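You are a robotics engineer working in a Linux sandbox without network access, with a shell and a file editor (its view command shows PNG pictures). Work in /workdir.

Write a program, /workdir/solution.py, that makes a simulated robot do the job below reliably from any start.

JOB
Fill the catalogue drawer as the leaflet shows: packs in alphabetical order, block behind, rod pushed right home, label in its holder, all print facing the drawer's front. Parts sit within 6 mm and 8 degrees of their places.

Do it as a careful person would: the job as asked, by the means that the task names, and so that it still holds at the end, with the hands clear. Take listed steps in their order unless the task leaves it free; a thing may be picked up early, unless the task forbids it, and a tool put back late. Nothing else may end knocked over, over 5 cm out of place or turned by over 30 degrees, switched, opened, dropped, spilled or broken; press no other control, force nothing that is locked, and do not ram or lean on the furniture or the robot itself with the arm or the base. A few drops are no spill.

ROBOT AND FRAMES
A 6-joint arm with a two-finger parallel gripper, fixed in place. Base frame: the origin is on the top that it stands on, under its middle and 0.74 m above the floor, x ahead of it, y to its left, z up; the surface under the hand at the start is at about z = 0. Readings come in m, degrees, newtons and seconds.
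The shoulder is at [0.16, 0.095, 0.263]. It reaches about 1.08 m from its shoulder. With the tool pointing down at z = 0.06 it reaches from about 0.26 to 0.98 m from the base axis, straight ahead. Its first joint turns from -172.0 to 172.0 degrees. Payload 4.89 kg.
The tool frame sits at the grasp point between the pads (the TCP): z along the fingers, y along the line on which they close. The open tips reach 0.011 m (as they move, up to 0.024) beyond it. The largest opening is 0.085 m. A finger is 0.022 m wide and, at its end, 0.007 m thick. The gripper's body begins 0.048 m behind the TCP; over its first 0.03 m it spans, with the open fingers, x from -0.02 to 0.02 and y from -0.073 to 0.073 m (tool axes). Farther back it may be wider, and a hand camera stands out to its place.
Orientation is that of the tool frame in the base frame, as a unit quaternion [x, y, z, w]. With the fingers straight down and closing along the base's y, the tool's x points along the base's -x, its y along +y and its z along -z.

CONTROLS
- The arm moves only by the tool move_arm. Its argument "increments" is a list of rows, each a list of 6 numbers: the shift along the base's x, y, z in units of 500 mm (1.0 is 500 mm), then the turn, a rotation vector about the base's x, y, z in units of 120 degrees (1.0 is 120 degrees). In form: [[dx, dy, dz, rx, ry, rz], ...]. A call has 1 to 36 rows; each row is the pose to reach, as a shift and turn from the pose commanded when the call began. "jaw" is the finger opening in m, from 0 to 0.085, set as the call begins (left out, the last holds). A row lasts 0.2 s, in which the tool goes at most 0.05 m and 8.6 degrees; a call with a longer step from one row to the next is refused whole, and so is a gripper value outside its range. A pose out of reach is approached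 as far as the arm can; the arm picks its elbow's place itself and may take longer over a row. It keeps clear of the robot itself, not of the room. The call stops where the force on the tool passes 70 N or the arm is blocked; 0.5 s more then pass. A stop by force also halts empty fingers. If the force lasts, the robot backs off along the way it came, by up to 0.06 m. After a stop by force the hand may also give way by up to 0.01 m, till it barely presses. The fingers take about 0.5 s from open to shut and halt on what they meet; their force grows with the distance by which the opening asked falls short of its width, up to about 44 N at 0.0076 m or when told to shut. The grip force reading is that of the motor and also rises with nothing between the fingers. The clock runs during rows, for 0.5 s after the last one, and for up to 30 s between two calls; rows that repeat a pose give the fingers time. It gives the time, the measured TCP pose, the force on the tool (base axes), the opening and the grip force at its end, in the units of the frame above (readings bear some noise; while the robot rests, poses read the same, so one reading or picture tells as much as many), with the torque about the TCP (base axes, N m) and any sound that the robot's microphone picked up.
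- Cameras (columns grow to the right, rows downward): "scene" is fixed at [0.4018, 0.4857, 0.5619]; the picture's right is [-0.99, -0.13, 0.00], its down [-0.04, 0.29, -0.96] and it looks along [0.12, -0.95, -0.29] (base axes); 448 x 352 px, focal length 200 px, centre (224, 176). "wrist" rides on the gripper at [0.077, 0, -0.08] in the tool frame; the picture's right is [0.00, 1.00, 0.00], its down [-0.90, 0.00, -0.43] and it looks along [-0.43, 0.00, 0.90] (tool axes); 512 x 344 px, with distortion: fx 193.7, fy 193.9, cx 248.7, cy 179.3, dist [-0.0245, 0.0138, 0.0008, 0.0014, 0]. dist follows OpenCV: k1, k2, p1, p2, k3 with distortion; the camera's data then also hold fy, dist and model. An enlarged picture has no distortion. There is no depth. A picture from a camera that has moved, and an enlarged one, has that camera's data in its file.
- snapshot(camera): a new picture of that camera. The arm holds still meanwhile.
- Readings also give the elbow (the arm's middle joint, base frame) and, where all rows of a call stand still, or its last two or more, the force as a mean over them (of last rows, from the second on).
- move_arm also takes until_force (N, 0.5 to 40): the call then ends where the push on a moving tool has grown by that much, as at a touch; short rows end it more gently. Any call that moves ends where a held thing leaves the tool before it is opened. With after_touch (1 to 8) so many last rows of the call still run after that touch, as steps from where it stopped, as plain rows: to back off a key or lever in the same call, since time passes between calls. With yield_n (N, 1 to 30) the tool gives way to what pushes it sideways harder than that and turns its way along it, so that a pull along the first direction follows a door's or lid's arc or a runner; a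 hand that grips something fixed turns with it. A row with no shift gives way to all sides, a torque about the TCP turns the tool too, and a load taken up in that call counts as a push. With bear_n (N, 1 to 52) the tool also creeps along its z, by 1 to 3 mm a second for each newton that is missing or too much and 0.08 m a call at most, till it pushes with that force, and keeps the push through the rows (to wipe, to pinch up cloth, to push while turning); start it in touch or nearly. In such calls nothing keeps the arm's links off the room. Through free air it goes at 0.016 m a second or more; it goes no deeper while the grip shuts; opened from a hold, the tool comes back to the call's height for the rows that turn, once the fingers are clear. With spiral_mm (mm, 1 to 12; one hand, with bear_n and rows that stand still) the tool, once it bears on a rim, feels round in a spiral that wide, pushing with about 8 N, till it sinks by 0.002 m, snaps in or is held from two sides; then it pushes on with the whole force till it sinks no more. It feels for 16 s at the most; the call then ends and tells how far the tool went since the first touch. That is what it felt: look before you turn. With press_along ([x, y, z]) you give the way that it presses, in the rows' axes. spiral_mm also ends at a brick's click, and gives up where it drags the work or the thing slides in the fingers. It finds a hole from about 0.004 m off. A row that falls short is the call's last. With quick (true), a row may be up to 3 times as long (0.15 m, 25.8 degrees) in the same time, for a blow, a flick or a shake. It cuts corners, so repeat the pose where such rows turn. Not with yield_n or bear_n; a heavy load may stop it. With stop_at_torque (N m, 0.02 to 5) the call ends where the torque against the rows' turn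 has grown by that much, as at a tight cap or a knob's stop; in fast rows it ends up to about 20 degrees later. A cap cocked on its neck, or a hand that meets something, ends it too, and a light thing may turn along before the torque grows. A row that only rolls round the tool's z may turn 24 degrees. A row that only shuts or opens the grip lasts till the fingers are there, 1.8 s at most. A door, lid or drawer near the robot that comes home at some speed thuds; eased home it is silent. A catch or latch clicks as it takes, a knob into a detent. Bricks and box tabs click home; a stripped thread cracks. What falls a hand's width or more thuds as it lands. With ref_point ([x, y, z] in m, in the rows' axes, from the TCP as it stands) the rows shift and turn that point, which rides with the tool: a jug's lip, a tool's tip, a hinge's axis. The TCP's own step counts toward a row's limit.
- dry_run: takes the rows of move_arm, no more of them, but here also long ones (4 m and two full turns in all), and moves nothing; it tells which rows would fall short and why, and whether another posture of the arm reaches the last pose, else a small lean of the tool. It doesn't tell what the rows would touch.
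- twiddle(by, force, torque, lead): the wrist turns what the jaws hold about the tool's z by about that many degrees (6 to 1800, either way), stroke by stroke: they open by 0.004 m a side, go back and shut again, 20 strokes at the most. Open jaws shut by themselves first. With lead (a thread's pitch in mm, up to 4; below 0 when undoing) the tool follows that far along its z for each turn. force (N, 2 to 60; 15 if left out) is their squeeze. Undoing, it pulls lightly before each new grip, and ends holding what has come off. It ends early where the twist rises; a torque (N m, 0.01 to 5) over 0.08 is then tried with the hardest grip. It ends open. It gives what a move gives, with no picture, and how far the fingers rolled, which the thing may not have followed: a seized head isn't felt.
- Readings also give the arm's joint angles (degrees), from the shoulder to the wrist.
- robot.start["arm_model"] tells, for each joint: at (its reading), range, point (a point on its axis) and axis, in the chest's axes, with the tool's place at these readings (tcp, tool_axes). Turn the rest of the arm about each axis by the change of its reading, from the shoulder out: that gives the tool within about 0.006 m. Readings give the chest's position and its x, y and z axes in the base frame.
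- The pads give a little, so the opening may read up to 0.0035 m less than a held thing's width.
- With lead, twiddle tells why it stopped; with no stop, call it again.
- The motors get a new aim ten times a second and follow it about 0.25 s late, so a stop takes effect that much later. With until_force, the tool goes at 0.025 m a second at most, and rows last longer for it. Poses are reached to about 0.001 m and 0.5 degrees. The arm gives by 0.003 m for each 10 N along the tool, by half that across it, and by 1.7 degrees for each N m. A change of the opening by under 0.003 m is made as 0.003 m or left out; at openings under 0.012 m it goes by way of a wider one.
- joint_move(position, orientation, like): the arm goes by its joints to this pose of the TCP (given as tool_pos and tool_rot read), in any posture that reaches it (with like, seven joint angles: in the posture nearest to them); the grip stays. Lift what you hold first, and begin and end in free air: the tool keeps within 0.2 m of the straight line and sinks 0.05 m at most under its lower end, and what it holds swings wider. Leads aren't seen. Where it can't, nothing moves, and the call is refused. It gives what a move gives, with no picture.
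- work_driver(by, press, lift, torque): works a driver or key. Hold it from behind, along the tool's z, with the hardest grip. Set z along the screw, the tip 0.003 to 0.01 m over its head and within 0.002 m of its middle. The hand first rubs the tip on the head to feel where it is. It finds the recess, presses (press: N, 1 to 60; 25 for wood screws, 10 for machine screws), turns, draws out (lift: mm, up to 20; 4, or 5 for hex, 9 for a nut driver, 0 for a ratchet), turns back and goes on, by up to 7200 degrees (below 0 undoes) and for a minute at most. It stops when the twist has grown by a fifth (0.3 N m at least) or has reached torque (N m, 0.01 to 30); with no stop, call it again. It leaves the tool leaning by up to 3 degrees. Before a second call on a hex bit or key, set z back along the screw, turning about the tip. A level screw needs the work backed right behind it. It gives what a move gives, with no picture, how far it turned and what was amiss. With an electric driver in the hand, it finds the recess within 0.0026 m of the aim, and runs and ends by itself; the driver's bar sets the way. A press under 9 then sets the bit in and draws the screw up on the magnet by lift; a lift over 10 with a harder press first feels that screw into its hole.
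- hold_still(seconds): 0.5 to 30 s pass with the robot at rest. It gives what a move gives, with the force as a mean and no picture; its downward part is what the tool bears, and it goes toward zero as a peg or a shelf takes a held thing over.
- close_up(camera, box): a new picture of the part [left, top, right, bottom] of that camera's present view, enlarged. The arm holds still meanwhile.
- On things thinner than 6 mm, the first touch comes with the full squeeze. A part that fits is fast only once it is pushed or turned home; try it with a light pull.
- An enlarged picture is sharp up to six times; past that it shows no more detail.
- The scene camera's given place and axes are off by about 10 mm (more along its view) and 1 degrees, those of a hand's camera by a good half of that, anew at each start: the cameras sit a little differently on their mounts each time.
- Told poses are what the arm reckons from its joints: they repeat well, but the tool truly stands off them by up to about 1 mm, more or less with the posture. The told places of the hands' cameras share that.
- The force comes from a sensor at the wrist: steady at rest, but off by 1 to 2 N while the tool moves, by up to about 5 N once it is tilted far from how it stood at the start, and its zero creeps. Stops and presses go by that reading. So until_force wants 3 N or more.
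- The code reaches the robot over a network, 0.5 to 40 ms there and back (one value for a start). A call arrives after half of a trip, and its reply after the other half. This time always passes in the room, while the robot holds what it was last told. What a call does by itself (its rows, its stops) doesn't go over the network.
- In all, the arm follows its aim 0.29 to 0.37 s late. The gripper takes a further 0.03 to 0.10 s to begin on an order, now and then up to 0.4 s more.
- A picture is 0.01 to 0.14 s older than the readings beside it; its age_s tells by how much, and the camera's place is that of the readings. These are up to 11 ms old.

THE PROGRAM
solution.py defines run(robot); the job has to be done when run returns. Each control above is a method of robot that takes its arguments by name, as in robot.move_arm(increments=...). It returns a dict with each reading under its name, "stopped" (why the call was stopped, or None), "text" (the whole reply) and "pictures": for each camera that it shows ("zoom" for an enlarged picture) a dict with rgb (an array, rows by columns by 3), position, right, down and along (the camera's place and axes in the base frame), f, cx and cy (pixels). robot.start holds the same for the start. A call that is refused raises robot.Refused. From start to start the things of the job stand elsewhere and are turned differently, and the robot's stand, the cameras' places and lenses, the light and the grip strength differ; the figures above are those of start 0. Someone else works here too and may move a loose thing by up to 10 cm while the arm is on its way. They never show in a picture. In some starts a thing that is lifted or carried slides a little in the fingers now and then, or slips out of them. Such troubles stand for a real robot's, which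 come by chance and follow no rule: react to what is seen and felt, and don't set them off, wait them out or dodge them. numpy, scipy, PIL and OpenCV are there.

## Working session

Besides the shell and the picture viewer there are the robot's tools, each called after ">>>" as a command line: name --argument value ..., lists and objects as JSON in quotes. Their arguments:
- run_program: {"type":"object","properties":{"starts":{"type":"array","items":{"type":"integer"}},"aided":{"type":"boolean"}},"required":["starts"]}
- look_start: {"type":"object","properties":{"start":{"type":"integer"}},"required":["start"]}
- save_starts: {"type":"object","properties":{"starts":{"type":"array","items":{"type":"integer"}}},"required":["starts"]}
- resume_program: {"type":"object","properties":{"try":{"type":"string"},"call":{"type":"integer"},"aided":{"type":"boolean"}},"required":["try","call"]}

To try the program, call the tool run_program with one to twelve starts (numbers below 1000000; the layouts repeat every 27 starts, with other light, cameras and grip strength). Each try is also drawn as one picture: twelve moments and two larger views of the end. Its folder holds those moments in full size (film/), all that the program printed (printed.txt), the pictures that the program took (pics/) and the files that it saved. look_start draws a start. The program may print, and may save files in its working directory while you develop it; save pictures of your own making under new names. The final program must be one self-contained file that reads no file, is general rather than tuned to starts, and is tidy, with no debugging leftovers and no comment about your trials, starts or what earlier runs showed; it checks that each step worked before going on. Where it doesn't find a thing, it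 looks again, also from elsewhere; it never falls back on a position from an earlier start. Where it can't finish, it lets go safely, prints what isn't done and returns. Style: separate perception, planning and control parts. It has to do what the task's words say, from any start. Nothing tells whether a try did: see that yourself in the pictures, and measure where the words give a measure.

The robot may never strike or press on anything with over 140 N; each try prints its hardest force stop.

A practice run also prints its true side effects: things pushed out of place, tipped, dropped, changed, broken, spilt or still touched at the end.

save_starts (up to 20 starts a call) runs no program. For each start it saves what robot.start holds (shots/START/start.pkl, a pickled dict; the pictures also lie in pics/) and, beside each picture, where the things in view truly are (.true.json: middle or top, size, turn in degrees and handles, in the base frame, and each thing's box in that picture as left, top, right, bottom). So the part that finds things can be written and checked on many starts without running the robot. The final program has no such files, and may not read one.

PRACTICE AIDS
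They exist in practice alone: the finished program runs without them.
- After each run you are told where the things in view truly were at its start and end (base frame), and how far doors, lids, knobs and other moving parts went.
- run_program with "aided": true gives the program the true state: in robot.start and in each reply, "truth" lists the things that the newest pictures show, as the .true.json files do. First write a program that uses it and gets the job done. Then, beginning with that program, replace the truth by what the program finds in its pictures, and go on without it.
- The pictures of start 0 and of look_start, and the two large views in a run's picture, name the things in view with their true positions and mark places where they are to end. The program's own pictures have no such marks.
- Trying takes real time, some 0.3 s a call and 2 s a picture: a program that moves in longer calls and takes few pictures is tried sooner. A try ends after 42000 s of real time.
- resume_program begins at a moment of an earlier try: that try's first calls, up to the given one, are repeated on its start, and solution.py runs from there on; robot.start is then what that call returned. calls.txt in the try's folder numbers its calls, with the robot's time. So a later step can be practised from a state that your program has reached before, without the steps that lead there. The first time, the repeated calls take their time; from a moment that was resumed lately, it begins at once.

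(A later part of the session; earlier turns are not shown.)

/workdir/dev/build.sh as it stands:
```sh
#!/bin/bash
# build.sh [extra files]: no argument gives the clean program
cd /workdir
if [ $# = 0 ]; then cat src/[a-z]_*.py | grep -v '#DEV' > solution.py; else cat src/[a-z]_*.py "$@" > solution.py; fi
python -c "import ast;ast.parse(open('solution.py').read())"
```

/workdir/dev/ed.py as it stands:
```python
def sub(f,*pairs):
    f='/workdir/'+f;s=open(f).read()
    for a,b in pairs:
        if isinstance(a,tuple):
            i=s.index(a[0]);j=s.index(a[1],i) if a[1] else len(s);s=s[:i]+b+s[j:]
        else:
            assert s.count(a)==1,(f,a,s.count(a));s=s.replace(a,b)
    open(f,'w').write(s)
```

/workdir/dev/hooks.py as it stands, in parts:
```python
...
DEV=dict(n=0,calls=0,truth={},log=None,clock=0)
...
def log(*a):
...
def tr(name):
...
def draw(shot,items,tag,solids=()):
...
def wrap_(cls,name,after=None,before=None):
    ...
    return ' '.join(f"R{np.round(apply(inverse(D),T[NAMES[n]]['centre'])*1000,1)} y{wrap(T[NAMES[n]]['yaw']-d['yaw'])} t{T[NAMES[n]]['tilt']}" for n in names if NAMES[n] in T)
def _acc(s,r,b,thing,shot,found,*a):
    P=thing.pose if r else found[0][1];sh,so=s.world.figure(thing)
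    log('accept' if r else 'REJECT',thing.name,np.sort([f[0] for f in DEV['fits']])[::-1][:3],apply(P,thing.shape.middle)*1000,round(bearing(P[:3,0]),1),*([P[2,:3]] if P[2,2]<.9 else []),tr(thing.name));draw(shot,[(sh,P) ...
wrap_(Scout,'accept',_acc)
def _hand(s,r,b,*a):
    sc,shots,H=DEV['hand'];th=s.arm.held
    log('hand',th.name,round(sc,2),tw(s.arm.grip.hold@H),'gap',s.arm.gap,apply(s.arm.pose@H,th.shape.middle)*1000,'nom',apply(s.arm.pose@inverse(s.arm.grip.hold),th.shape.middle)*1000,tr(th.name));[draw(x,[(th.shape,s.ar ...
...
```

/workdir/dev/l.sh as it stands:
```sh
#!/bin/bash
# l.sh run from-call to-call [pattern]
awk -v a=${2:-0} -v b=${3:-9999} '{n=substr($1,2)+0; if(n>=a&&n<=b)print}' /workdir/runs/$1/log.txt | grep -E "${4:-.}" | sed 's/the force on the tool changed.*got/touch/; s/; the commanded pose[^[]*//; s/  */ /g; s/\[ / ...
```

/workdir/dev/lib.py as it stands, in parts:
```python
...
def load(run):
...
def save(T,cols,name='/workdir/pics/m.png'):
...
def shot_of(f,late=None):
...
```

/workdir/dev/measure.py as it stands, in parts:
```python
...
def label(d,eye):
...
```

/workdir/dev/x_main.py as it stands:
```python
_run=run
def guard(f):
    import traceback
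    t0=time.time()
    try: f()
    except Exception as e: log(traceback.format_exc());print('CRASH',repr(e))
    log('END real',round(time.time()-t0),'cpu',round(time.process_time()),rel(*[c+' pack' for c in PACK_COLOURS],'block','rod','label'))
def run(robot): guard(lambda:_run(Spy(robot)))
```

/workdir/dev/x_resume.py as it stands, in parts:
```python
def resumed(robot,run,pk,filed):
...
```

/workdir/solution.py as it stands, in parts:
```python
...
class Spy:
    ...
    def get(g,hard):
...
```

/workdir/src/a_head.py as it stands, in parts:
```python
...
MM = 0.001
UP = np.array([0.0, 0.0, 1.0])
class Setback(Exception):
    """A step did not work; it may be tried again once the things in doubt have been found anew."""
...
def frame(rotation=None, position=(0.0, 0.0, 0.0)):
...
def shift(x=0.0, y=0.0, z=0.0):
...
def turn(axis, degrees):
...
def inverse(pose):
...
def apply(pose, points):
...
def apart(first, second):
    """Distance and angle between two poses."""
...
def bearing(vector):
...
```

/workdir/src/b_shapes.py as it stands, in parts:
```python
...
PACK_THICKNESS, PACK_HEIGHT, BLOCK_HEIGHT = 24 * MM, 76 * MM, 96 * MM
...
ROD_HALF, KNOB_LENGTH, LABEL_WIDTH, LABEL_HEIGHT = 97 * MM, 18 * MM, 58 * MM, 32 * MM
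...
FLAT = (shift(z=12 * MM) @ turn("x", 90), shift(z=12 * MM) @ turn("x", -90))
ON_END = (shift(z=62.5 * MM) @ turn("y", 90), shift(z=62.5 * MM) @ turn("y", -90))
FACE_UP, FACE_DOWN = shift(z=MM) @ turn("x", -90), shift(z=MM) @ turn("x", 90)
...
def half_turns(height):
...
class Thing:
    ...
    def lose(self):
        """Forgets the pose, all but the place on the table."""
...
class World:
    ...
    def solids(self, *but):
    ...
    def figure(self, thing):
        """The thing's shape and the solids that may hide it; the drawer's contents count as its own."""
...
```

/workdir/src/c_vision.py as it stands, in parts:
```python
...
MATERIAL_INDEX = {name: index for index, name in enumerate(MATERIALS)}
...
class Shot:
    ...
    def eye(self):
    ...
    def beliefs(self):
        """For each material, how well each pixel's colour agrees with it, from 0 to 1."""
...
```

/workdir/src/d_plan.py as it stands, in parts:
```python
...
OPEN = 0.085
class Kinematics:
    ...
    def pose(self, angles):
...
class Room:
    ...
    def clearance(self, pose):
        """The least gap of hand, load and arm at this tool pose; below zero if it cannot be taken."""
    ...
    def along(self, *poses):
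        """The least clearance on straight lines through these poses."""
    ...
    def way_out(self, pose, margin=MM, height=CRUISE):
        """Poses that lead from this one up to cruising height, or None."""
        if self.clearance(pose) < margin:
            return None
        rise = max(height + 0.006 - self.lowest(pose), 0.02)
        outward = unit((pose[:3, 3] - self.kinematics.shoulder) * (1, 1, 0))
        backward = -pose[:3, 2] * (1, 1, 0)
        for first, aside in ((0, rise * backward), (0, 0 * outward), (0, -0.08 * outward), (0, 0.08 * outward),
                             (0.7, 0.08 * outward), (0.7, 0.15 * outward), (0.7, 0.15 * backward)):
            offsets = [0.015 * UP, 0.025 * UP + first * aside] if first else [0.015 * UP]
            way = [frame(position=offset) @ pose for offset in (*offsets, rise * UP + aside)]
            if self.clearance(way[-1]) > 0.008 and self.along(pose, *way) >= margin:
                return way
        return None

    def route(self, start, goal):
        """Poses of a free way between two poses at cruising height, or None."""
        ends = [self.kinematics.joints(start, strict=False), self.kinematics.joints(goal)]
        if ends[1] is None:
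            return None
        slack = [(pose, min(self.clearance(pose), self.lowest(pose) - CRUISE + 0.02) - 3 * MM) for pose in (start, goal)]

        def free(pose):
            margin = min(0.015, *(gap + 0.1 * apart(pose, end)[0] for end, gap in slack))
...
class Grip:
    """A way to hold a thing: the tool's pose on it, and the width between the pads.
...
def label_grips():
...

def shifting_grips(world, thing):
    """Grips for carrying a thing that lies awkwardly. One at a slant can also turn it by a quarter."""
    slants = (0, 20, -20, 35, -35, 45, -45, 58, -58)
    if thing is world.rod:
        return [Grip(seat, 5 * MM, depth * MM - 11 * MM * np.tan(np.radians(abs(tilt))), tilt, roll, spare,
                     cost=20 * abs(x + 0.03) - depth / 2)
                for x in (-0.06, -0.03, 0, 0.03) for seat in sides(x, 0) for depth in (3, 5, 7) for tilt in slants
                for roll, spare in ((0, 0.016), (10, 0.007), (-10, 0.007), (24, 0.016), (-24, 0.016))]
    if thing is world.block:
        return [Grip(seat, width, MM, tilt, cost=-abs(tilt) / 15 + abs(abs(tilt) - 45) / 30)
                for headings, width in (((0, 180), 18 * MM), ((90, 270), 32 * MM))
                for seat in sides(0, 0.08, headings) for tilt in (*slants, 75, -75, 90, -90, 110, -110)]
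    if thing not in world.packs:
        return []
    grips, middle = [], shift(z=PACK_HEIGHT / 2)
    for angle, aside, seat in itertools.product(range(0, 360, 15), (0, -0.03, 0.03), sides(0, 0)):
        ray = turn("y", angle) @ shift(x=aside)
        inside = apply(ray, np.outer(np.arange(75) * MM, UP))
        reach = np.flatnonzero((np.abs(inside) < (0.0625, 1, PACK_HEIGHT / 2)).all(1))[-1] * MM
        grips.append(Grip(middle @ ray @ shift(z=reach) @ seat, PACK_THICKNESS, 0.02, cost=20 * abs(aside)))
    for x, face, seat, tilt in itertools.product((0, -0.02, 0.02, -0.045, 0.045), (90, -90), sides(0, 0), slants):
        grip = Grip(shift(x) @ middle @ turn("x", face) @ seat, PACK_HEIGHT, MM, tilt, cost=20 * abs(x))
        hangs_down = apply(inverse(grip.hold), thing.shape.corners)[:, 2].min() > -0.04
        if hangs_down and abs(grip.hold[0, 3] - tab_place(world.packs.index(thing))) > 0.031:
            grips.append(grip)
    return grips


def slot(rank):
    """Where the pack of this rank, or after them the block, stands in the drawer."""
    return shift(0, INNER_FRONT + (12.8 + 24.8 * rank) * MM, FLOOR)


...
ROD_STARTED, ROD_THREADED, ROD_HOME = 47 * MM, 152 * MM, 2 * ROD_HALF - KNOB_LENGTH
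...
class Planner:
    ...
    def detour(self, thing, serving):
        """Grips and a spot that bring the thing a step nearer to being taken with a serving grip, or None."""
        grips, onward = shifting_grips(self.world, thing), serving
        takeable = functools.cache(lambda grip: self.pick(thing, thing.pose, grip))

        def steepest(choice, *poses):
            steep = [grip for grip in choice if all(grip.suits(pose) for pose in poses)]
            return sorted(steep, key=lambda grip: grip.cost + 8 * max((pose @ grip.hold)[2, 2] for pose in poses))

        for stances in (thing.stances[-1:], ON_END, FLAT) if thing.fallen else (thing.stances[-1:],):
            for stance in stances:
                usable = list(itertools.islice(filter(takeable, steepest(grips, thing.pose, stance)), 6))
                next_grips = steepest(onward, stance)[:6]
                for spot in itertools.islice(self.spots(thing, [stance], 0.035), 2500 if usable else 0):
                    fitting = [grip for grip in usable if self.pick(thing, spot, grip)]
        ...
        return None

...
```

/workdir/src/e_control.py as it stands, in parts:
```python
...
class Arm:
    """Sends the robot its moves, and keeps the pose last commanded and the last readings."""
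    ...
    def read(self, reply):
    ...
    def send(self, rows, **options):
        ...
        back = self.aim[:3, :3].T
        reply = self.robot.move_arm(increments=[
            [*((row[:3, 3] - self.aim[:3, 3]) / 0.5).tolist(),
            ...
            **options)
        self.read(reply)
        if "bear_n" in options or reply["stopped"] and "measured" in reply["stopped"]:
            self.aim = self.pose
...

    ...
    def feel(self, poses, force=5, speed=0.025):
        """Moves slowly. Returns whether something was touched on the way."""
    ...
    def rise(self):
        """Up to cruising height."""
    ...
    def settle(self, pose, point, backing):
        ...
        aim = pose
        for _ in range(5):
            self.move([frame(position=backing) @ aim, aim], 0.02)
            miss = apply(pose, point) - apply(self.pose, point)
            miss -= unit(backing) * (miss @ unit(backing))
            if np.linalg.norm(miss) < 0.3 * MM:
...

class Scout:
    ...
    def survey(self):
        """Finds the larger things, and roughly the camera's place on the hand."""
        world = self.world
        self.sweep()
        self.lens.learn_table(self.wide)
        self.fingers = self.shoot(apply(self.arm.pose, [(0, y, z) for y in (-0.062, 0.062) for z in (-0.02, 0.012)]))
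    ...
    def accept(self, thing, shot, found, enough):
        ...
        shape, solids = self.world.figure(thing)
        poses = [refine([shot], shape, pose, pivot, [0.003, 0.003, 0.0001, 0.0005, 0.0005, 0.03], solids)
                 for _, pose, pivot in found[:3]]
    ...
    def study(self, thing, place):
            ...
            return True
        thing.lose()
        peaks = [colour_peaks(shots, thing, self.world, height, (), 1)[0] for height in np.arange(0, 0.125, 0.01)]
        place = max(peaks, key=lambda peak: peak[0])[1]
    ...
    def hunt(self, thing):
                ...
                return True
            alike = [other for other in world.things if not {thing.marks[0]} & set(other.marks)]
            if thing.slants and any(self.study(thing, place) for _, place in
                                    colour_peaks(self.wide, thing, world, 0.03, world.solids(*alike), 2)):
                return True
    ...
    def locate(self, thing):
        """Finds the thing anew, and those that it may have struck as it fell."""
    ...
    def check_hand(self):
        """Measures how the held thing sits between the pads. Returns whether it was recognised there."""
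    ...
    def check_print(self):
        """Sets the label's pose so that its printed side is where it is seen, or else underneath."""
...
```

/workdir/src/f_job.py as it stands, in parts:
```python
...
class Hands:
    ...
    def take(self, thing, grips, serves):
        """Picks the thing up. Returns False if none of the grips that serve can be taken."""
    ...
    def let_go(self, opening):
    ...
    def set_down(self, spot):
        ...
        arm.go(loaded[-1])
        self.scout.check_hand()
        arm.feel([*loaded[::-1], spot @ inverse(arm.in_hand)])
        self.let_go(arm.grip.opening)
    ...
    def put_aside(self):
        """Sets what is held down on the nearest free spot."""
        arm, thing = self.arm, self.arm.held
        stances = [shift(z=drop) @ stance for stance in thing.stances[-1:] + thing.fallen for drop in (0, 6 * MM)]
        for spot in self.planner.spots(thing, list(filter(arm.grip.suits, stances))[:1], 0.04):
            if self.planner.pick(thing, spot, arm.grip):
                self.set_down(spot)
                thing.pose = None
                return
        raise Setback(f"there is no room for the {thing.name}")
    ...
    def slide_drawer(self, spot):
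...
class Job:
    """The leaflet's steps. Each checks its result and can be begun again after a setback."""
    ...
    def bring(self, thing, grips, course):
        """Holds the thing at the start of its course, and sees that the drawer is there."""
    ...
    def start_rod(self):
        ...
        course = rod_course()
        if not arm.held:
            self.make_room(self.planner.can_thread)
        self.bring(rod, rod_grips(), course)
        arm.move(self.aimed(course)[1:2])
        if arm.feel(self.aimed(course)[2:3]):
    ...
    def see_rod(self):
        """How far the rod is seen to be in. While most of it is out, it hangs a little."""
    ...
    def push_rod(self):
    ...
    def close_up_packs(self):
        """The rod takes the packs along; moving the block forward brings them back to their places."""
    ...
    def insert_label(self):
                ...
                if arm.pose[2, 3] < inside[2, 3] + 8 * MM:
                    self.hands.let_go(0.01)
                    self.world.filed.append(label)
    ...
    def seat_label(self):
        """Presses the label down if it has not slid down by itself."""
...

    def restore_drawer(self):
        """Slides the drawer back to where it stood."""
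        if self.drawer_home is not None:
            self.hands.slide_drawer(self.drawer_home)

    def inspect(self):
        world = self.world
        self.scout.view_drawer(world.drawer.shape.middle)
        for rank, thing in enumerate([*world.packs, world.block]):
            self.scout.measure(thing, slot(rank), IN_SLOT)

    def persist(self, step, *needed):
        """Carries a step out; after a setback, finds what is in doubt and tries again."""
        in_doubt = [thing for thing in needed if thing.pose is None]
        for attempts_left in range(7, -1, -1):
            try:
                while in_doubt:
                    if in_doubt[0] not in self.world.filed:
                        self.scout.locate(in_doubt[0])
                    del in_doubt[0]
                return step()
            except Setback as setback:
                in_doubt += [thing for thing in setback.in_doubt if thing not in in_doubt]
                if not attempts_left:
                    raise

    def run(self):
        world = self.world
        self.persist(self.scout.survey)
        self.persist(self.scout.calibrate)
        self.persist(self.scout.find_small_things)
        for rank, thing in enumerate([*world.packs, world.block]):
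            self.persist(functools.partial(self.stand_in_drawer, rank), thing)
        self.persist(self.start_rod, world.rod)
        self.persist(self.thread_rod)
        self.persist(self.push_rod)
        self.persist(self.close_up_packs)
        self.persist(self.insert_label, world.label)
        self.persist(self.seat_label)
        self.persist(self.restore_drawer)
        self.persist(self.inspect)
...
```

```bash
cd /workdir && python - <<'EOF'
exec(open('dev/ed.py').read())
sub('src/e_control.py',
("            alike = [other for other in world.things if not {thing.marks[0]} & set(other.marks)]\n",""),
("        world = self.world\n        if thing.lost_at is not None:","        world = self.world\n        unlike = [other for other in world.things if other is not world.leaflet and thing.marks[0] not in other.marks]\n        if thing.lost_at is not None:"),
("world.solids(*alike)","world.solids(*unlike)"))
sub('src/d_plan.py',
(('        for first, aside in ((0, rise * backward)','    def route('),'''        asides = (rise * backward, 0 * outward, -0.08 * outward, 0.08 * outward)
        options = [(lead, rise * UP + aside) for lead in (0.015 * UP, -0.025 * pose[:3, 2]) for aside in asides]
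        options += [(0.015 * UP, 0.025 * UP + 0.7 * aside, rise * UP + aside)
                    for aside in (0.08 * outward, 0.15 * outward, 0.15 * backward)]
        for offsets in options:
            way = [frame(position=offset) @ pose for offset in offsets]
            if self.clearance(way[-1]) > 0.008 and self.along(pose, *way) >= margin:
                return way
        return None

'''),
(('def shifting_grips','def slot('),'''def edge_grips(width, slants):
    """For a lying label: across this width of it, with the fingers' lowest corners down on the table."""
    return [Grip(shift(z=LABEL_HEIGHT / 2) @ turn("x", face) @ seat @ shift(x=-4 * MM * np.sign(tilt)), width,
                 (1.6 - 11 * np.sin(np.radians(abs(tilt)))) / np.cos(np.radians(tilt)) * MM, tilt, spare=OPEN / 4)
            for face in (90, -90) for seat in sides(0, 0, (90, 270) if width == LABEL_WIDTH else (0, 180))
            for tilt in slants]


def lying_label_grips():
    """Those at a slant from its printed side and top, which can stand it up in its holder."""
    return [grip for grip in edge_grips(LABEL_WIDTH, (35, -35, 44, -44, 52, -52)) if grip.hold[1, 2] > 0 > grip.hold[2, 2]]


def shifting_grips(world, thing):
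    """Grips for carrying a thing that lies awkwardly. One at a slant can also turn it by a quarter."""
    slants = (0, 20, -20, 35, -35, 45, -45, 58, -58)
    if thing is world.label:
        return edge_grips(LABEL_WIDTH, (*slants, 52, -52)) + edge_grips(LABEL_HEIGHT, slants[:5]) + [
            Grip(half @ seat, 2 * MM, 8 * MM, tilt) for half in (np.eye(4), half_turns(LABEL_HEIGHT)[0])
            for seat in sides(0, LABEL_HEIGHT) for tilt in slants[:3]]
    if thing is world.rod:
        return [Grip(seat, 5 * MM, depth * MM - 11 * MM * np.tan(np.radians(abs(tilt))), tilt, roll, spare,
                     cost=20 * abs(x + 0.03) - depth / 2)
                for x in (-0.06, -0.03, 0, 0.03) for seat in sides(x, 0) for depth in (3, 5, 7) for tilt in slants
                for roll, spare in ((0, 0.016), (10, 0.007), (-10, 0.007), (24, 0.016), (-24, 0.016))
                ] + [Grip(seat, 16 * MM, 4 * MM, tilt) for seat in sides(-0.088, 0) for tilt in slants[:3]]
    (_, (half, _, height)), tab = thing.shape.solids[:2]
    grips, middle = [], shift(z=height / 2)
    for angle, aside, seat in itertools.product(range(0, 360, 15), (0, -0.03, 0.03), sides(0, 0)):
        ray = turn("y", angle) @ shift(x=aside)
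        inside = (np.abs(apply(ray, np.outer(np.arange(75) * MM, UP))) < (half, 1, height / 2)).all(1)
        if inside.sum() > 20:
            reach = np.flatnonzero(inside)[-1] * MM
            grips.append(Grip(middle @ ray @ shift(z=reach) @ seat, PACK_THICKNESS, 0.02, cost=20 * abs(aside)))
    for x, face, seat, tilt in itertools.product((0, -0.02, 0.02, -0.04, 0.04), (90, -90), sides(0, 0), slants):
        grip = Grip(shift(x) @ middle @ turn("x", face) @ seat, height, MM, tilt, cost=20 * abs(x))
        hangs_down = apply(inverse(grip.hold), thing.shape.corners)[:, 2].min() > -0.04
        if hangs_down and abs(grip.hold[0, 3] - tab[:, 0].mean()) > 0.031:
            grips.append(grip)
    if thing is world.block:
        grips += [Grip(seat, width, MM, tilt, cost=-abs(tilt) / 15 + abs(abs(tilt) - 45) / 30)
                  for headings, width in (((0, 180), 18 * MM), ((90, 270), 32 * MM))
                  for seat in sides(0, 0.08, headings) for tilt in (*slants, 75, -75, 90, -90, 110, -110)]
    return grips


def stages(world, thing):
    """Ways to set a thing down, the handiest first. The label is turned face up by letting it topple."""
    if thing is world.label:
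        toppling = shift(z=2 * MM) @ turn("x", -14)
        return (FACE_UP,), (toppling, toppling @ half_turns(LABEL_HEIGHT)[1]), (FACE_DOWN,)
    return (thing.stances[-1:],) if thing is world.rod else (thing.stances, ON_END, FLAT)


'''),
("        for stances in (thing.stances[-1:], ON_END, FLAT) if thing.fallen else (thing.stances[-1:],):","        for stances in stages(self.world, thing):"))
sub('src/f_job.py',
("        self.scout.check_hand()\n        arm.feel([*loaded","        if thing is not self.world.label:\n            self.scout.check_hand()\n        arm.feel([*loaded"),
("for stance in thing.stances[-1:] + thing.fallen for drop","for stance in sum(stages(self.world, thing), ()) for drop"),
("                thing.pose = None\n","                thing.lose()\n"),
('''        for _ in range(5):
            if self.take(thing, [grip''','''        for _ in range(5):
            if thing is self.world.label:
                self.scout.check_print()
            if self.take(thing, [grip'''),
("                self.set_down(spot)\n        raise Setback(f\"the {thing.name} cannot be picked","                self.set_down(spot)\n                self.scout.locate(thing)\n        raise Setback(f\"the {thing.name} cannot be picked"),
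('''        if not arm.held:
            self.scout.check_print()
        self.bring(label, label_grips(), course)
''','''        self.bring(label, label_grips() if abs(label.pose[2, 2]) > 0.97 else lying_label_grips(), course)
'''),
("self.hands.let_go(0.01)","self.hands.let_go(arm.grip.width + 8 * MM)"))
sub('dev/hooks.py',
(('def _acc(','def _hand'),'''def _acc(s,r,b,thing,shots,poses,*a):
    P=thing.pose if r else poses[0];sh,so=s.world.figure(thing)
    log(('accept' if r else 'REJECT')+'3'*(len(shots)>1),thing.name,np.sort([f[0] for f in DEV['fits']])[::-1][:3],apply(P,thing.shape.middle)*1000,round(bearing(P[:3,0]),1),*([P[2,:3]] if P[2,2]<.999 else []),tr(thing.name))
    for i,shot in enumerate(shots): draw(shot,[(sh,P)],thing.name+('' if r else '_no')+(str(i) if len(shots)>1 else ''),so)
wrap_(Scout,'adopt',_acc)
'''))
EOF
cat > dev/x_chaos.py <<'EOF'
# practice only: lets go of carried things on purpose
import random
CHAOS=dict(p=0.8,left={},seen=set(),only=None,span=45)
_send=Arm.send
def _csend(s,rows,**k):
    t=s.held
    if t and 'until_force' not in k and 'jaw' not in k and (not CHAOS['only'] or t.name in CHAOS['only']):
        if t.name not in CHAOS['seen']:
            CHAOS['seen'].add(t.name)
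            if random.random()<CHAOS['p']: CHAOS['left'][t.name]=random.randint(7,CHAOS['span'])
        n=CHAOS['left'].get(t.name)
        if n is not None:
            if n<=len(rows):
                del CHAOS['left'][t.name];_send(s,rows[:max(n,1)]);log('CHAOS',t.name,t.middle*1000)
                _send(s,[s.aim]*3,jaw=min(s.gap+.012,.085));_send(s,[s.aim]*3,jaw=0);return 'chaos'
            CHAOS['left'][t.name]=n-len(rows)
    return _send(s,rows,**k)
Arm.send=_csend
EOF
cat > /tmp/x.py <<'EOF'
def run(robot):
    J=resumed(robot,'028_start9',18,7);W=J.world;A=J.arm;S=J.scout;H=J.hands
    W.table=[t.middle[:2] for t in W.things if t.pose is not None]+[(.89,-.16),(.81,-.43)]
    W.label.lose()
    def f():
        J.persist(J.insert_label,W.label);J.persist(J.seat_label);J.persist(J.restore_drawer)
    guard(f)
EOF
dev/build.sh dev/hooks.py dev/x_main.py dev/x_resume.py /tmp/x.py
```

```text
(no output)
```

>>> resume_program --try "028_start9" --call 257 --aided true

```text
start 9: the program ran to its end; ended at 654 s after 53 calls; force stops 0; side effects: none; picture: runs/035_start9/film.png
truly, at the start (base frame, m): oak catalogue drawer middle [0.516, -0.233, 0.048], turned -94.0 degrees; red card pack middle [0.392, -0.372, 0.046], turned -167.0 degrees; yellow card pack middle [0.892, -0.16, 0.046], turned -167.0 degrees; green card pack middle [0.815, -0.431, 0.046], turned 157.0 degrees; blue card pack middle [0.745, -0.172, 0.046], turned 37.0 degrees; purple card pack middle [0.91, -0.27, 0.046], turned 156.0 degrees; follower block middle [0.704, -0.32, 0.048], turned 153.0 degrees; brass card rod middle [0.26, -0.29, 0.02], turned -71.0 degrees; drawer label middle [0.279, -0.455, 0.022], turned -175.0 degrees; rod rest middle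 [0.259, -0.29, 0.012], turned -161.0 degrees; slotted label stand middle [0.279, -0.455, 0.007], turned -175.0 degrees
truly, at the end (base frame, m): oak catalogue drawer middle [0.518, -0.233, 0.048], turned -94.0 degrees; red card pack middle [0.475, -0.229, 0.052], turned -94.0 degrees; yellow card pack middle [0.499, -0.232, 0.052], turned -94.0 degrees; green card pack middle [0.523, -0.234, 0.052], turned -94.0 degrees; blue card pack middle [0.547, -0.235, 0.052], turned -94.0 degrees; purple card pack middle [0.571, -0.238, 0.052], turned -94.0 degrees; follower block middle [0.595, -0.238, 0.054], turned 86.0 degrees; brass card rod middle [0.516, -0.234, 0.016], turned -94.0 degrees; drawer label middle [0.44, -0.228, 0.081], turned -94.0 degrees; rod rest middle [0.259, -0.29, 0.012], turned -161.0 degrees; slotted label stand middle [0.279, -0.455, 0.007], turned -175.0 degrees
```

```bash
cd /workdir && dev/l.sh 035_start9
```

```text
[0 0] STEP insert_label cpu 0
[4 547] REJECT label [0.16 0.15 0.14] [287.44 -463.86 22. ] -175.0 T[430. -439. 1.] y-174.0 t90
[6 550] accept label [0.69 0.69 0.67] [430.81 -439.18 1.1 ] -174.2 [-0. -1. 0.] T[430. -439. 1.] y-174.0 t90
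[12 559] accept3 label [0.81 0.73 0.63] [430.73 -439.26 0.89] -174.2 [-0. -1. 0.] T[430. -439. 1.] y-174.0 t90
[14 564] accept label [0.63 0.58 0.51] [430.74 -439.54 1.19] -174.2 [-0. -1. 0.] T[430. -439. 1.] y-174.0 t90
[16 566] accept label [0.57 0.56 0.5 ] [430.53 -439.43 1.41] -174.2 [-0. -1. 0.] T[430. -439. 1.] y-174.0 t90
[19 576] gripped label 0.058 [-1.2 -0.1 3. ]
[20 580] SETDOWN label [0.44 -0.42 0. ] [0. -1. 0.]
[27 597] accept label [0.65 0.58 0.5 ] [431.29 -439.98 1.08] 155.8 [-0. -1. 0.] T[431. -440. 1.] y156.0 t90
[33 607] accept3 label [0.81 0.7 0.62] [431.46 -439.48 0.89] 155.8 [0. -1. -0.] T[431. -440. 1.] y156.0 t90
[35 612] accept label [0.68 0.61 0.52] [431.14 -439.37 1.19] 155.7 [-0. -1. 0.] T[431. -440. 1.] y156.0 t90
[37 614] accept label [0.62 0.6 0.51] [431.25 -440.34 1.38] 155.8 [-0. -1. -0.] T[431. -440. 1.] y156.0 t90
[40 625] gripped label 0.058 [-1.5 -0.4 0.6]
[43 634] accept drawer [0.62] [517.77 -233.19 48.62] -94.0 T[519. -233. 48.] y-94.0 t0
[45 639] STOP row 12: touch [-0.4, -0.8, 2.0] [0.4188, -0.2259, 0.1318] 0.058
[45 639] inserted [-0.36 -0.57 16.94 -0. -0.07 0.04] [0.83 -0.34 2. ]
[46 644] inserted [-0.1 -1.38 12.67 0.1 -0.03 -0.07] [0.7 0.05 1.4 ]
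[49 650] STEP seat_label cpu 9
[52 653] accept drawer [0.6] [517.49 -233.16 48.54] -93.9 T[518. -233. 48.] y-94.0 t0
[53 653] measure label 0.69 [0.65 0.05 -7.12 0. -0.19 -0. ] R[0.5 -0.5 81. ] y0.0 t0
[53 653] STEP restore_drawer cpu 9
[53 653] END real 110 cpu 9 R[-1. 34.5 52. ] y0.0 t0 R[0.3 58.7 52. ] y0.0 t0 R[0.6 82.8 52. ] y0.0 t0 R[-0. 106.8 52. ] y0.0 t0 R[1.3 130.9 52. ] y0.0 t0 R[-0.4 154.9 54. ] y-180.0 t0 R[1.1 75.8 16. 
```

```bash
cd /workdir && python - <<'EOF'
exec(open('dev/ed.py').read())
sub('src/e_control.py',
("[0.003, 0.003, 0.0001, 0.0005, 0.0005, 0.03]","[0.003, 0.003, 0.0008 * shape.radius, 0.0005, 0.0005, 0.03]"),
(('        reply = self.robot.move_arm(','        self.read(reply)\n        if "bear_n"'),'''        increments = [[*((row[:3, 3] - self.aim[:3, 3]) / 0.5).tolist(),
                       *(Rotation.from_matrix(row[:3, :3] @ back).as_rotvec(degrees=True) / 120).tolist()] for row in rows]
        try:
            reply = self.robot.move_arm(increments=increments, **options)
        except self.robot.Refused as refusal:
            raise Setback(f"a move was refused ({refusal})") from refusal
'''))
sub('src/f_job.py',
(('    def restore_drawer(',None),'''    def restore_drawer(self):
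        """Slides the drawer back to where it stood."""
        drawer = self.world.drawer
        if self.drawer_home is not None:
            middle = frame(position=drawer.shape.middle)
            distance, angle = apart(drawer.pose @ middle, self.drawer_home @ middle)
            if distance > 0.03 or angle > 20:
                self.hands.slide_drawer(self.drawer_home)

    def inspect(self):
        """Looks the filled drawer over, and sets right what has shifted."""
        self.close_up_packs()
        if self.see_rod() < ROD_HOME - 1.5 * MM:
            self.push_rod()
        self.seat_label()

    def withdraw(self):
        """Puts down what is still held and takes the hand clear."""
        if self.arm.held:
            self.hands.put_aside()
        self.arm.rise()

    def persist(self, step, *needed):
        """Carries a step out; after a setback, finds what is in doubt and tries again."""
        in_doubt = []
        for attempts_left in range(9, -1, -1):
            try:
                while in_doubt := in_doubt or [thing for thing in needed if thing.pose is None]:
                    if in_doubt[0] not in self.world.filed and in_doubt[0] is not self.arm.held:
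                        self.scout.locate(in_doubt[0])
                    del in_doubt[0]
                return step()
            except Setback as setback:
                in_doubt += [thing for thing in setback.in_doubt if thing not in in_doubt]
                if not attempts_left:
                    raise

    def steps(self):
        """What is to be done, in order: its name, how, and the things that it needs."""
        world = self.world
        return [("finding the things", self.scout.survey),
                ("calibrating the camera", self.scout.calibrate),
                ("finding the rod and the label", self.scout.find_small_things),
                *[(f"filing the {thing.name}", functools.partial(self.stand_in_drawer, rank), thing)
                  for rank, thing in enumerate([*world.packs, world.block])],
                ("starting the rod", self.start_rod, world.rod),
                ("threading the rod", self.thread_rod),
                ("pushing the rod home", self.push_rod),
                ("closing up the packs", self.close_up_packs),
                ("inserting the label", self.insert_label, world.label),
                ("seating the label", self.seat_label),
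                ("putting the drawer back", self.restore_drawer),
                ("the last check", self.inspect)]

    def run(self):
        left = self.steps()
        try:
            while left:
                self.persist(*left[0][1:])
                del left[0]
            print("The drawer is filled.")
        except Setback as setback:
            print(f"Gave up because {setback}. Not done: {', '.join(step[0] for step in left)}.")
        try:
            self.persist(self.withdraw)
        except Setback as setback:
            print(f"The hand could not be cleared because {setback}.")


def run(robot):
    Job(robot).run()
'''))
EOF
dev/build.sh dev/hooks.py dev/x_main.py dev/x_chaos.py
```

```text
(no output)
```

>>> run_program --starts '[12,14,5,6]' --aided true

```text
start 12: the program ran to its end; ended at 134 s after 64 calls; force stops 0; side effects: none; picture: runs/036_start12/film.png
truly, at the start (base frame, m): oak catalogue drawer middle [0.445, 0.037, 0.048], turned -102.0 degrees; red card pack middle [0.329, -0.151, 0.046], turned -108.0 degrees; yellow card pack middle [0.549, 0.373, 0.046], turned -165.0 degrees; green card pack middle [0.728, 0.065, 0.046], turned -112.0 degrees; blue card pack middle [0.576, 0.285, 0.046], turned -126.0 degrees; purple card pack middle [0.752, 0.291, 0.046], turned 142.0 degrees; follower block middle [0.643, 0.178, 0.048], turned -42.0 degrees; brass card rod middle [0.199, -0.13, 0.005], turned -36.0 degrees; drawer label middle [0.172, -0.284, 0.022], turned -116.0 degrees
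truly, at the end (base frame, m): oak catalogue drawer middle [0.445, 0.037, 0.048], turned -102.0 degrees; red card pack middle [0.421, 0.042, 0.052], turned -102.0 degrees; yellow card pack middle [0.549, 0.373, 0.046], turned -165.0 degrees; green card pack middle [0.728, 0.065, 0.046], turned -112.0 degrees; blue card pack middle [0.576, 0.285, 0.046], turned -126.0 degrees; purple card pack middle [0.752, 0.291, 0.046], turned 142.0 degrees; follower block middle [0.643, 0.178, 0.048], turned -42.0 degrees; brass card rod middle [0.199, -0.13, 0.005], turned -36.0 degrees; drawer label middle [0.172, -0.284, 0.022], turned -116.0 degrees; rod rest middle [0.163, -0.092, 0.012], turned -135.0 degrees
Gave up because there is no place to look from. Not done: filing the red pack, filing the yellow pack, filing the green pack, filing the blue pack, filing the purple pack, filing the block, starting the rod, threading the rod, pushing the rod home, closing up the packs, inserting the label, seating the label, putting the drawer back, the last check.

start 14: the program ran to its end; ended at 1351 s after 585 calls; force stops 0; side effects: file rod was dropped, not set down; file pack was dropped, not set down; file pack was dropped, not set down; picture: runs/036_start14/film.png
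truly, at the start (base frame, m): oak catalogue drawer middle [0.335, 0.225, 0.048], turned 101.0 degrees; red card pack middle [0.388, -0.005, 0.046], turned -65.0 degrees; yellow card pack middle [0.178, 0.654, 0.046], turned 118.0 degrees; green card pack middle [0.409, 0.463, 0.046], turned -97.0 degrees; blue card pack middle [0.128, 0.399, 0.046], turned 157.0 degrees; purple card pack middle [0.332, 0.621, 0.046], turned -99.0 degrees; follower block middle [0.227, 0.461, 0.048], turned -90.0 degrees; brass card rod middle [0.216, -0.067, 0.02], turned -33.0 degrees; catalogue leaflet middle [0.576, 0.193, 0.133], turned -94.0 degrees
truly, at the end (base frame, m): oak catalogue drawer middle [0.332, 0.229, 0.048], turned 11.0 degrees; yellow card pack middle [0.334, 0.211, 0.052], turned 11.0 degrees; green card pack middle [0.331, 0.234, 0.052], turned 11.0 degrees; blue card pack middle [0.327, 0.258, 0.052], turned 11.0 degrees; purple card pack middle [0.322, 0.282, 0.052], turned 11.0 degrees; follower block middle [0.315, 0.307, 0.054], turned -169.0 degrees; drawer label middle [0.344, 0.151, 0.097], turned -169.0 degrees; rod rest middle [0.216, -0.067, 0.012], turned -123.0 degrees; slotted label stand middle [0.26, -0.209, 0.007], turned -88.0 degrees
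Gave up because the arm finds no free way. Not done: inserting the label, seating the label, putting the drawer back, the last check.

start 5: the program ran to its end; ended at 340 s after 146 calls; force stops 0; side effects: none; picture: runs/036_start5/film.png
truly, at the start (base frame, m): oak catalogue drawer middle [0.33, 0.431, 0.048], turned 92.0 degrees; red card pack middle [0.268, 0.101, 0.046], turned -82.0 degrees; yellow card pack middle [0.23, 0.744, 0.046], turned 92.0 degrees; green card pack middle [0.4, 0.654, 0.046], turned -101.0 degrees; blue card pack middle [0.22, 0.558, 0.046], turned 165.0 degrees; purple card pack middle [0.281, 0.826, 0.046], turned 90.0 degrees; follower block middle [0.323, 0.611, 0.048], turned -83.0 degrees; brass card rod middle [0.154, 0.182, 0.02], turned -38.0 degrees; drawer label middle [0.476, 0.1, 0.022], turned -72.0 degrees; rod rest middle [0.154, 0.181, 0.012], turned -128.0 degrees
truly, at the end (base frame, m): oak catalogue drawer middle [0.33, 0.431, 0.048], turned 92.0 degrees; red card pack middle [0.36, 0.432, 0.052], turned 92.0 degrees; yellow card pack middle [0.23, 0.744, 0.046], turned 92.0 degrees; green card pack middle [0.4, 0.654, 0.046], turned -101.0 degrees; blue card pack middle [0.22, 0.558, 0.046], turned 165.0 degrees; purple card pack middle [0.281, 0.826, 0.046], turned 90.0 degrees; follower block middle [0.323, 0.611, 0.048], turned -83.0 degrees; brass card rod middle [0.154, 0.182, 0.02], turned -38.0 degrees; catalogue leaflet middle [0.59, 0.491, 0.133], turned -103.0 degrees; rod rest middle [0.154, 0.181, 0.012], turned -128.0 degrees
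Gave up because the red pack cannot be picked up where it lies. Not done: filing the red pack, filing the yellow pack, filing the green pack, filing the blue pack, filing the purple pack, filing the block, starting the rod, threading the rod, pushing the rod home, closing up the packs, inserting the label, seating the label, putting the drawer back, the last check.

start 6: the program ran to its end; ended at 1436 s after 587 calls; force stops 0; side effects: none; picture: runs/036_start6/film.png
truly, at the start (base frame, m): oak catalogue drawer middle [0.51, -0.313, 0.048], turned -146.0 degrees; red card pack middle [0.283, -0.324, 0.046], turned -162.0 degrees; yellow card pack middle [0.86, -0.16, 0.046], turned 155.0 degrees; green card pack middle [0.737, -0.392, 0.046], turned -157.0 degrees; blue card pack middle [0.648, -0.09, 0.046], turned 3.0 degrees; purple card pack middle [0.923, -0.285, 0.046], turned -165.0 degrees; follower block middle [0.724, -0.306, 0.048], turned 166.0 degrees; brass card rod middle [0.215, -0.225, 0.02], turned -74.0 degrees; drawer label middle [0.176, -0.326, 0.022], turned 173.0 degrees
truly, at the end (base frame, m): oak catalogue drawer middle [0.512, -0.316, 0.048], turned -146.0 degrees; red card pack middle [0.487, -0.277, 0.052], turned -146.0 degrees; yellow card pack middle [0.499, -0.298, 0.052], turned -146.0 degrees; green card pack middle [0.513, -0.317, 0.052], turned -146.0 degrees; blue card pack middle [0.526, -0.337, 0.052], turned -146.0 degrees; purple card pack middle [0.542, -0.362, 0.052], turned -146.0 degrees; follower block middle [0.556, -0.382, 0.054], turned -146.0 degrees; drawer label middle [0.476, -0.262, 0.097], turned -146.0 degrees
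Gave up because the label is not where it was. Not done: inserting the label, seating the label, putting the drawer back, the last check.
```

```bash
cd /workdir && for r in runs/036*; do echo == $r; dev/l.sh $(basename $r) 0 9999 'SETBACK|CHAOS|END|Error|SLIDE|askew' | cut -c1-110| uniq -f2 -c | head -40; done
```

```text
== runs/036_start12
      1 [41 91] CHAOS red pack [428.1 39.95 169.4 ]
      1 [43 94] SETBACK the red pack slipped out of the fingers
      9 [48 104] SETBACK there is no place to look from
      1 [64 134] END real 155 cpu 47 R[0.1 53.2 52. ] y0.0 t0 R[-350.3 109.6 46. ] y-63.0 t0 R[-86.2 348.7 46. ] y-10.
== runs/036_start14
      1 [40 83] SETBACK the red pack slipped out of the fingers
      1 [61 126] CHAOS red pack [390.25 12.28 166.52]
      2 [63 129] SETBACK the red pack slipped out of the fingers
      1 [135 301] SETBACK the arm fell short
      1 [164 373] SETBACK the yellow pack slipped out of the fingers
      1 [207 460] CHAOS green pack [304.47 219.02 168.91]
      1 [209 463] SETBACK the green pack slipped out of the fingers
      1 [226 495] askew at [310. 220. 60.]
      1 [261 595] SLIDE [0.08 -0.02 -0.63 -0.01 0.01 -15. ] cpu 123
      1 [296 677] CHAOS block [258.85 353.48 184.3 ]
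      1 [298 680] SETBACK the block slipped out of the fingers
      1 [315 708] askew at [260. 350. 80.]
      1 [331 773] SLIDE [0.36 -0.3 -0.51 -0.03 -0.05 -75. ] cpu 184
      1 [348 815] CHAOS rod [265.47 -9.28 130.53]
      1 [350 818] SETBACK the rod slipped out of the fingers
      1 [444 1026] CHAOS label [346.58 151.71 134.02]
      1 [446 1029] SETBACK the label slipped out of the fingers
      1 [462 1062] SETBACK the label is not where it was
      1 [483 1104] askew at [290. 250. 50.]
      1 [487 1123] SETBACK the label is not where it was
      1 [507 1152] askew at [220. -140. 10.]
      1 [509 1179] SETBACK the label is not where it was
      1 [527 1207] askew at [240. -480. 70.]
      1 [529 1228] SETBACK the label is not where it was
      1 [543 1250] askew at [180. -490. 120.]
      1 [545 1269] SETBACK the label is not where it was
      1 [565 1297] askew at [200. -490. 110.]
      1 [567 1322] SETBACK the label is not where it was
      3 [575 1333] SETBACK the arm finds no free way
      1 [585 1351] END real 1438 cpu 325 R[-0.2 34.9 52. ] y0.0 t0 R[-1.5 59.6 52. ] y0.0 t0 R[-0. 82.8 52. ] y0.0 t0 
== runs/036_start5
      1 [15 15] SETBACK the arm finds no free way
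      1 [61 130] SETBACK the red pack slipped out of the fingers
      1 [82 177] askew at [360. 450. 40.]
      9 [82 177] SETBACK the red pack cannot be picked up where it lies
      1 [146 340] END real 369 cpu 105 R[-0. 47.7 52. ] y0.0 t0 R[316.3 166.7 46. ] y0.0 t0 R[220.4 -0. 46. ] y167.0 t
== runs/036_start6
      1 [95 194] SETBACK the blue pack slipped out of the fingers
      1 [114 232] CHAOS blue pack [640.93 -127.33 166.89]
      1 [116 235] SETBACK the blue pack slipped out of the fingers
      1 [152 310] CHAOS purple pack [885.37 -273.47 119.79]
      1 [154 313] SETBACK the purple pack slipped out of the fingers
      1 [191 391] CHAOS block [662.45 -346.77 170.83]
      1 [193 394] SETBACK the block slipped out of the fingers
      1 [247 508] CHAOS rod [335.81 -255.33 11.79]
      1 [249 511] SETBACK the rod slipped out of the fingers
      1 [365 768] CHAOS label [467.36 -249.54 123.11]
      1 [367 771] SETBACK the label slipped out of the fingers
      1 [378 788] askew at [460. -580. 10.]
      1 [384 807] askew at [590. -520. 30.]
      1 [411 877] askew at [430. 190. 90.]
      1 [413 894] SETBACK the label is not where it was
      1 [427 920] askew at [610. 190. 120.]
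      1 [429 943] SETBACK the label is not where it was
      1 [443 970] askew at [650. 190. 100.]
      1 [449 1002] askew at [620. 220. 120.]
      1 [455 1031] askew at [580. 220. 120.]
      1 [477 1090] askew at [510. 190. 90.]
      1 [479 1109] SETBACK the label is not where it was
      1 [497 1140] askew at [480. 180. 70.]
      1 [499 1165] SETBACK the label is not where it was
      1 [513 1190] askew at [540. 190. 100.]
      1 [515 1211] SETBACK the label is not where it was
      1 [531 1239] askew at [620. 190. 100.]
      1 [533 1262] SETBACK the label is not where it was
      1 [547 1288] askew at [680. 200. 120.]
      1 [549 1309] SETBACK the label is not where it was
      1 [563 1335] askew at [700. 190. 100.]
      1 [565 1360] SETBACK the label is not where it was
      1 [579 1385] askew at [690. 190. 100.]
      1 [585 1415] askew at [650. 230. 120.]
      1 [587 1436] SETBACK the label is not where it was
      1 [587 1436] END real 1512 cpu 398 R[-1.1 31.4 52. ] y0.0 t0 R[0.7 55.5 52. ] y0.0 t0 R[-0.3 79.1 52. ] y0.0 t0 
```

```bash
cd /workdir && dev/l.sh 036_start12 43 50 | head; dev/l.sh 036_start5 10 15;  dev/l.sh 036_start5 61 90; for r in 14 6; do dev/l.sh 036_start$r 0 999 'accept3|REJECT3' | cut -c1-150; done
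```

```text
[43 94] SETBACK the red pack slipped out of the fingers
[48 104] REJECT red pack [0.19 0.19 0.18] [374.75 515.76 46. ] -134.9 T[421. 42. 52.] y-102.0 t0
[48 104] SETBACK there is no place to look from
[50 108] SETBACK there is no place to look from
[15 15] SETBACK the arm finds no free way
[61 130] STOP row 28: touch [-2.1, -1.8, 2.9] [0.3411, 0.4225, 0.107] 0.0
[61 130] SETBACK the red pack slipped out of the fingers
[65 139] accept block [0.64] [324.83 611.24 47.84] -83.1 T[323. 611. 48.] y-83.0 t0
[69 146] REJECT red pack [] [282.44 826.7 46.02] 89.6 T[360. 432. 52.] y92.0 t0
[72 158] REJECT red pack [0.16 0.15 0.15] [163.31 69.17 45.98] 89.5 T[360. 432. 52.] y92.0 t0
[74 161] REJECT red pack [0.2 0.2 0.15] [76.51 29.56 46. ] -90.6 T[360. 432. 52.] y92.0 t0
[76 164] REJECT red pack [0.12 0.11 0.11] [148.94 -104.45 12. ] 89.4 [0. 1. 0.] T[360. 432. 52.] y92.0 t0
[82 177] askew at [360. 450. 40.]
[82 177] accept3 red pack [0.63 0.63 0.62] [361.26 432.2 52.46] 91.7 T[360. 432. 52.] y92.0 t0
[82 177] SETBACK the red pack cannot be picked up where it lies
[84 210] accept red pack [0.7 0.6] [361.08 432.13 52.46] 91.7 T[360. 432. 52.] y92.0 t0
[90 222] accept3 red pack [0.59 0.48] [361.42 431.81 52.17] 91.5 T[360. 432. 52.] y92.0 t0
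[90 222] SETBACK the red pack cannot be picked up where it lies
[54 110] accept3 red pack [0.79 0.59] [386.2 -4.1 44.65] -65.2 T[387. -4. 46.] y-65.0 t0
[77 156] accept3 red pack [0.81 0.6 ] [394.32 -8.09 44.54] -78.2 T[395. -8. 46.] y-78.0 t0
[98 199] accept3 red pack [0.62 0.52 0.41] [436.55 -0.78 11.52] -82.6 [0. -1. -0.02] T[437. -1. 12.] y-83.0 t90
[119 254] accept3 red pack [0.68 0.53 0.48] [376.29 -1.8 62.23] -0.3 [1. -0. -0.] T[377. -2. 63.] y-90.0 t90
[181 398] accept3 yellow pack [0.7 0.54] [257.89 577.16 45.87] 115.3 T[259. 577. 46.] y115.0 t0
[226 495] accept3 green pack [0.64 0.64 0.64] [311.94 219.92 51.45] 100.4 T[312. 220. 52.] y100.0 t0
[315 708] accept3 block [0.69 0.69 0.69] [255.89 360.11 76.94] 85.9 [-0.64 0. 0.77] T[257. 360. 77.] y-94.0 t40
[365 843] accept3 rod [0.61] [355.7 -146.01 5.23] 19.8 T[358. -146. 5.] y-71.0 t2
[460 1056] accept3 label [0.47 0.46 0.44] [492.48 310.53 13.94] 86.8 [0. -0.26 -0.97] T[344. 151. 97.] y-169.0 t32
[483 1104] accept3 label [0.63 0.59 0.54] [289.26 256.12 20.91] -178.4 [0.17 0.62 -0.76] T[344. 151. 97.] y-169.0 t32
[507 1152] accept3 label [0.47 0.45 0.44] [238.09 -132.98 55.02] 1.3 [-0.62 0.37 -0.7 ] T[344. 151. 97.] y-169.0 t32
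[527 1207] REJECT3 label [0.18 0.17 0.17] [195.71 -409.38 17.1 ] -0.3 [-0.01 0.01 -1. ] T[344. 151. 97.] y-169.0 t32
[527 1207] accept3 label [0.57 0.57 0.54] [239.9 -456.95 88.26] -172.8 [0.31 0.36 -0.88] T[344. 151. 97.] y-169.0 t32
[543 1250] REJECT3 label [0.25 0.25 0.18] [122.46 -453.98 -1.21] 179.9 [-0. 1. 0.08] T[344. 151. 97.] y-169.0 t32
[543 1250] accept3 label [0.58 0.53 0.48] [164.42 -493.23 112.01] -1.6 [0.08 0.95 -0.31] T[344. 151. 97.] y-169.0 t32
[565 1297] accept3 label [0.43 0.43 0.42] [196.46 -488.99 108.19] 175.1 [-0.18 0.94 -0.29] T[344. 151. 97.] y-169.0 t32
[107 216] accept3 blue pack [0.73 0.56] [646.91 -88.62 46.31] 3.0 T[647. -88. 46.] y3.0 t0
[128 256] accept3 blue pack [0.75 0.55] [640.06 -125.63 46.02] 30.3 T[640. -125. 46.] y30.0 t0
[167 337] accept3 purple pack [0.8 0.61] [884.95 -273.08 45.74] -165.7 T[885. -272. 46.] y-166.0 t0
[204 412] accept3 block [0.7] [661.28 -342.23 47.47] 115.3 T[661. -342. 48.] y115.0 t0
[241 493] accept3 rod [0.58] [334.73 -256.13 2.68] 15.7 T[335. -255. 5.] y-74.0 t2
[265 536] accept3 rod [0.59] [334.99 -255.41 4.34] 16.0 T[335. -255. 5.] y-74.0 t2
[378 788] REJECT3 label [] [414.88 -615.15 -1.65] -38.8 [0.3 -0.23 0.93] T[476. -262. 97.] y-146.0 t90
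[384 807] REJECT3 label [] [585.18 -513.33 19.37] 94.6 [-0.19 0.98 0. ] T[476. -262. 97.] y-146.0 t90
[411 877] REJECT3 label [0.21 0.21 0.19] [381.73 110.03 18.72] 179.8 [-0.02 -0.06 -1. ] T[476. -262. 97.] y-146.0 t90
[411 877] accept3 label [0.46 0.46 0.43] [438.35 166.44 73.38] -0.1 [-0. 0.92 0.38] T[476. -262. 97.] y-146.0 t90
[427 920] REJECT3 label [0.29 0.23 0.23] [557.35 110.51 15.28] -179.9 [0. -0.01 -1. ] T[476. -262. 97.] y-146.0 t90
[427 920] accept3 label [0.49 0.47 0.46] [595.88 170.51 127.53] -2.9 [-0.13 0.35 -0.93] T[476. -262. 97.] y-146.0 t90
[443 970] REJECT3 label [0.27 0.23 0.22] [633.36 110.69 14.53] -179.9 [0.01 -0. -1. ] T[476. -262. 97.] y-146.0 t90
[443 970] REJECT3 label [0.38 0.38 0.38] [616.56 164.94 112.22] 2.4 [0.11 0.35 -0.93] T[476. -262. 97.] y-146.0 t90
[449 1002] REJECT3 label [0.39 0.35 0.35] [613.14 198.2 147.27] 178.5 [0.05 -0.45 -0.89] T[476. -262. 97.] y-146.0 t90
[455 1031] REJECT3 label [0.33 0.32 0.31] [554.34 189.59 126.25] 4.8 [0.17 0.45 -0.88] T[476. -262. 97.] y-146.0 t90
[477 1090] REJECT3 label [0.19 0.19 0.17] [479.02 110.25 18.45] -180.0 [-0. -0.08 -1. ] T[476. -262. 97.] y-146.0 t90
[477 1090] accept3 label [0.42 0.42 0.41] [492.76 166.04 111.56] -17.9 [-0.62 -0.36 0.69] T[476. -262. 97.] y-146.0 t90
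[497 1140] REJECT3 label [0.29 0.24 0.24] [433.69 110.56 14.65] -180.0 [-0.01 -0.01 -1. ] T[476. -262. 97.] y-146.0 t90
[497 1140] accept3 label [0.45 0.44 0.43] [478.28 158.36 94.49] -3.2 [-0.15 0.35 -0.92] T[476. -262. 97.] y-146.0 t90
[513 1190] REJECT3 label [0.26 0.22 0.21] [495. 110.44 14.95] -180.0 [-0. -0.01 -1. ] T[476. -262. 97.] y-146.0 t90
[513 1190] accept3 label [0.44 0.44 0.43] [541.27 168.46 122.89] -2.8 [-0.13 -0.35 0.93] T[476. -262. 97.] y-146.0 t90
[531 1239] REJECT3 label [0.29 0.23 0.22] [574.27 110.29 15.6 ] 180.0 [0. -0.01 -1. ] T[476. -262. 97.] y-146.0 t90
[531 1239] accept3 label [0.44 0.43 0.43] [610.31 168.78 124.34] -4.3 [-0.19 -0.35 0.92] T[476. -262. 97.] y-146.0 t90
[547 1288] REJECT3 label [0.23 0.21 0.2 ] [645.33 110.14 17.61] -0.1 T[476. -262. 97.] y-146.0 t90
[547 1288] accept3 label [0.46 0.45 0.43] [683.48 176.33 144.23] -17.5 [-0.62 0.35 -0.7 ] T[476. -262. 97.] y-146.0 t90
[563 1335] REJECT3 label [0.24 0.22 0.22] [682.57 109.54 18.9 ] -0.0 T[476. -262. 97.] y-146.0 t90
[563 1335] accept3 label [0.44 0.43 0.43] [663.63 166.13 115.75] 2.1 [0.1 -0.35 0.93] T[476. -262. 97.] y-146.0 t90
[579 1385] REJECT3 label [0.25 0.22 0.22] [678.52 109.74 17.8 ] 1.2 [-0.06 -0.03 1. ] T[476. -262. 97.] y-146.0 t90
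[579 1385] REJECT3 label [0.37 0.36 0.35] [692.87 164.25 110.69] -3.2 [-0.14 0.35 -0.92] T[476. -262. 97.] y-146.0 t90
[585 1415] accept3 label [0.56 0.56 0.52] [641.6 208.49 130.41] -8.8 [-0.29 0.84 0.45] T[476. -262. 97.] y-146.0 t90
```

```bash
cd /workdir && ls runs/036_start6/s3[67]*.pkl runs/036_start14/s4[45]*.pkl | xargs -n1 basename | tr '\n' ' '; python - <<'EOF'
exec(open('/workdir/dev/lib.py').read())
T=[]
for r,a in (('036_start6',367),('036_start14',446)):
    f=next(f for f in sorted(glob.glob(f'/workdir/runs/{r}/s*.pkl')) if int(f[-7:-4])>a and pickle.load(open(f,'rb'))['pic'].get('dist') is not None)
    s,W=shot_of(f);print(f);T+=[draw(s,[]),np.dstack([np.uint8(255*s.beliefs[MATERIAL_INDEX['paper']]**2)]*3)]
save(T,2)
EOF
```

```text
s443.pkl s449.pkl s451.pkl s453.pkl s455.pkl s457.pkl s364.pkl s370.pkl s372.pkl s374.pkl s376.pkl s378.pkl /workdir/runs/036_start6/s370.pkl
/workdir/runs/036_start14/s449.pkl
```

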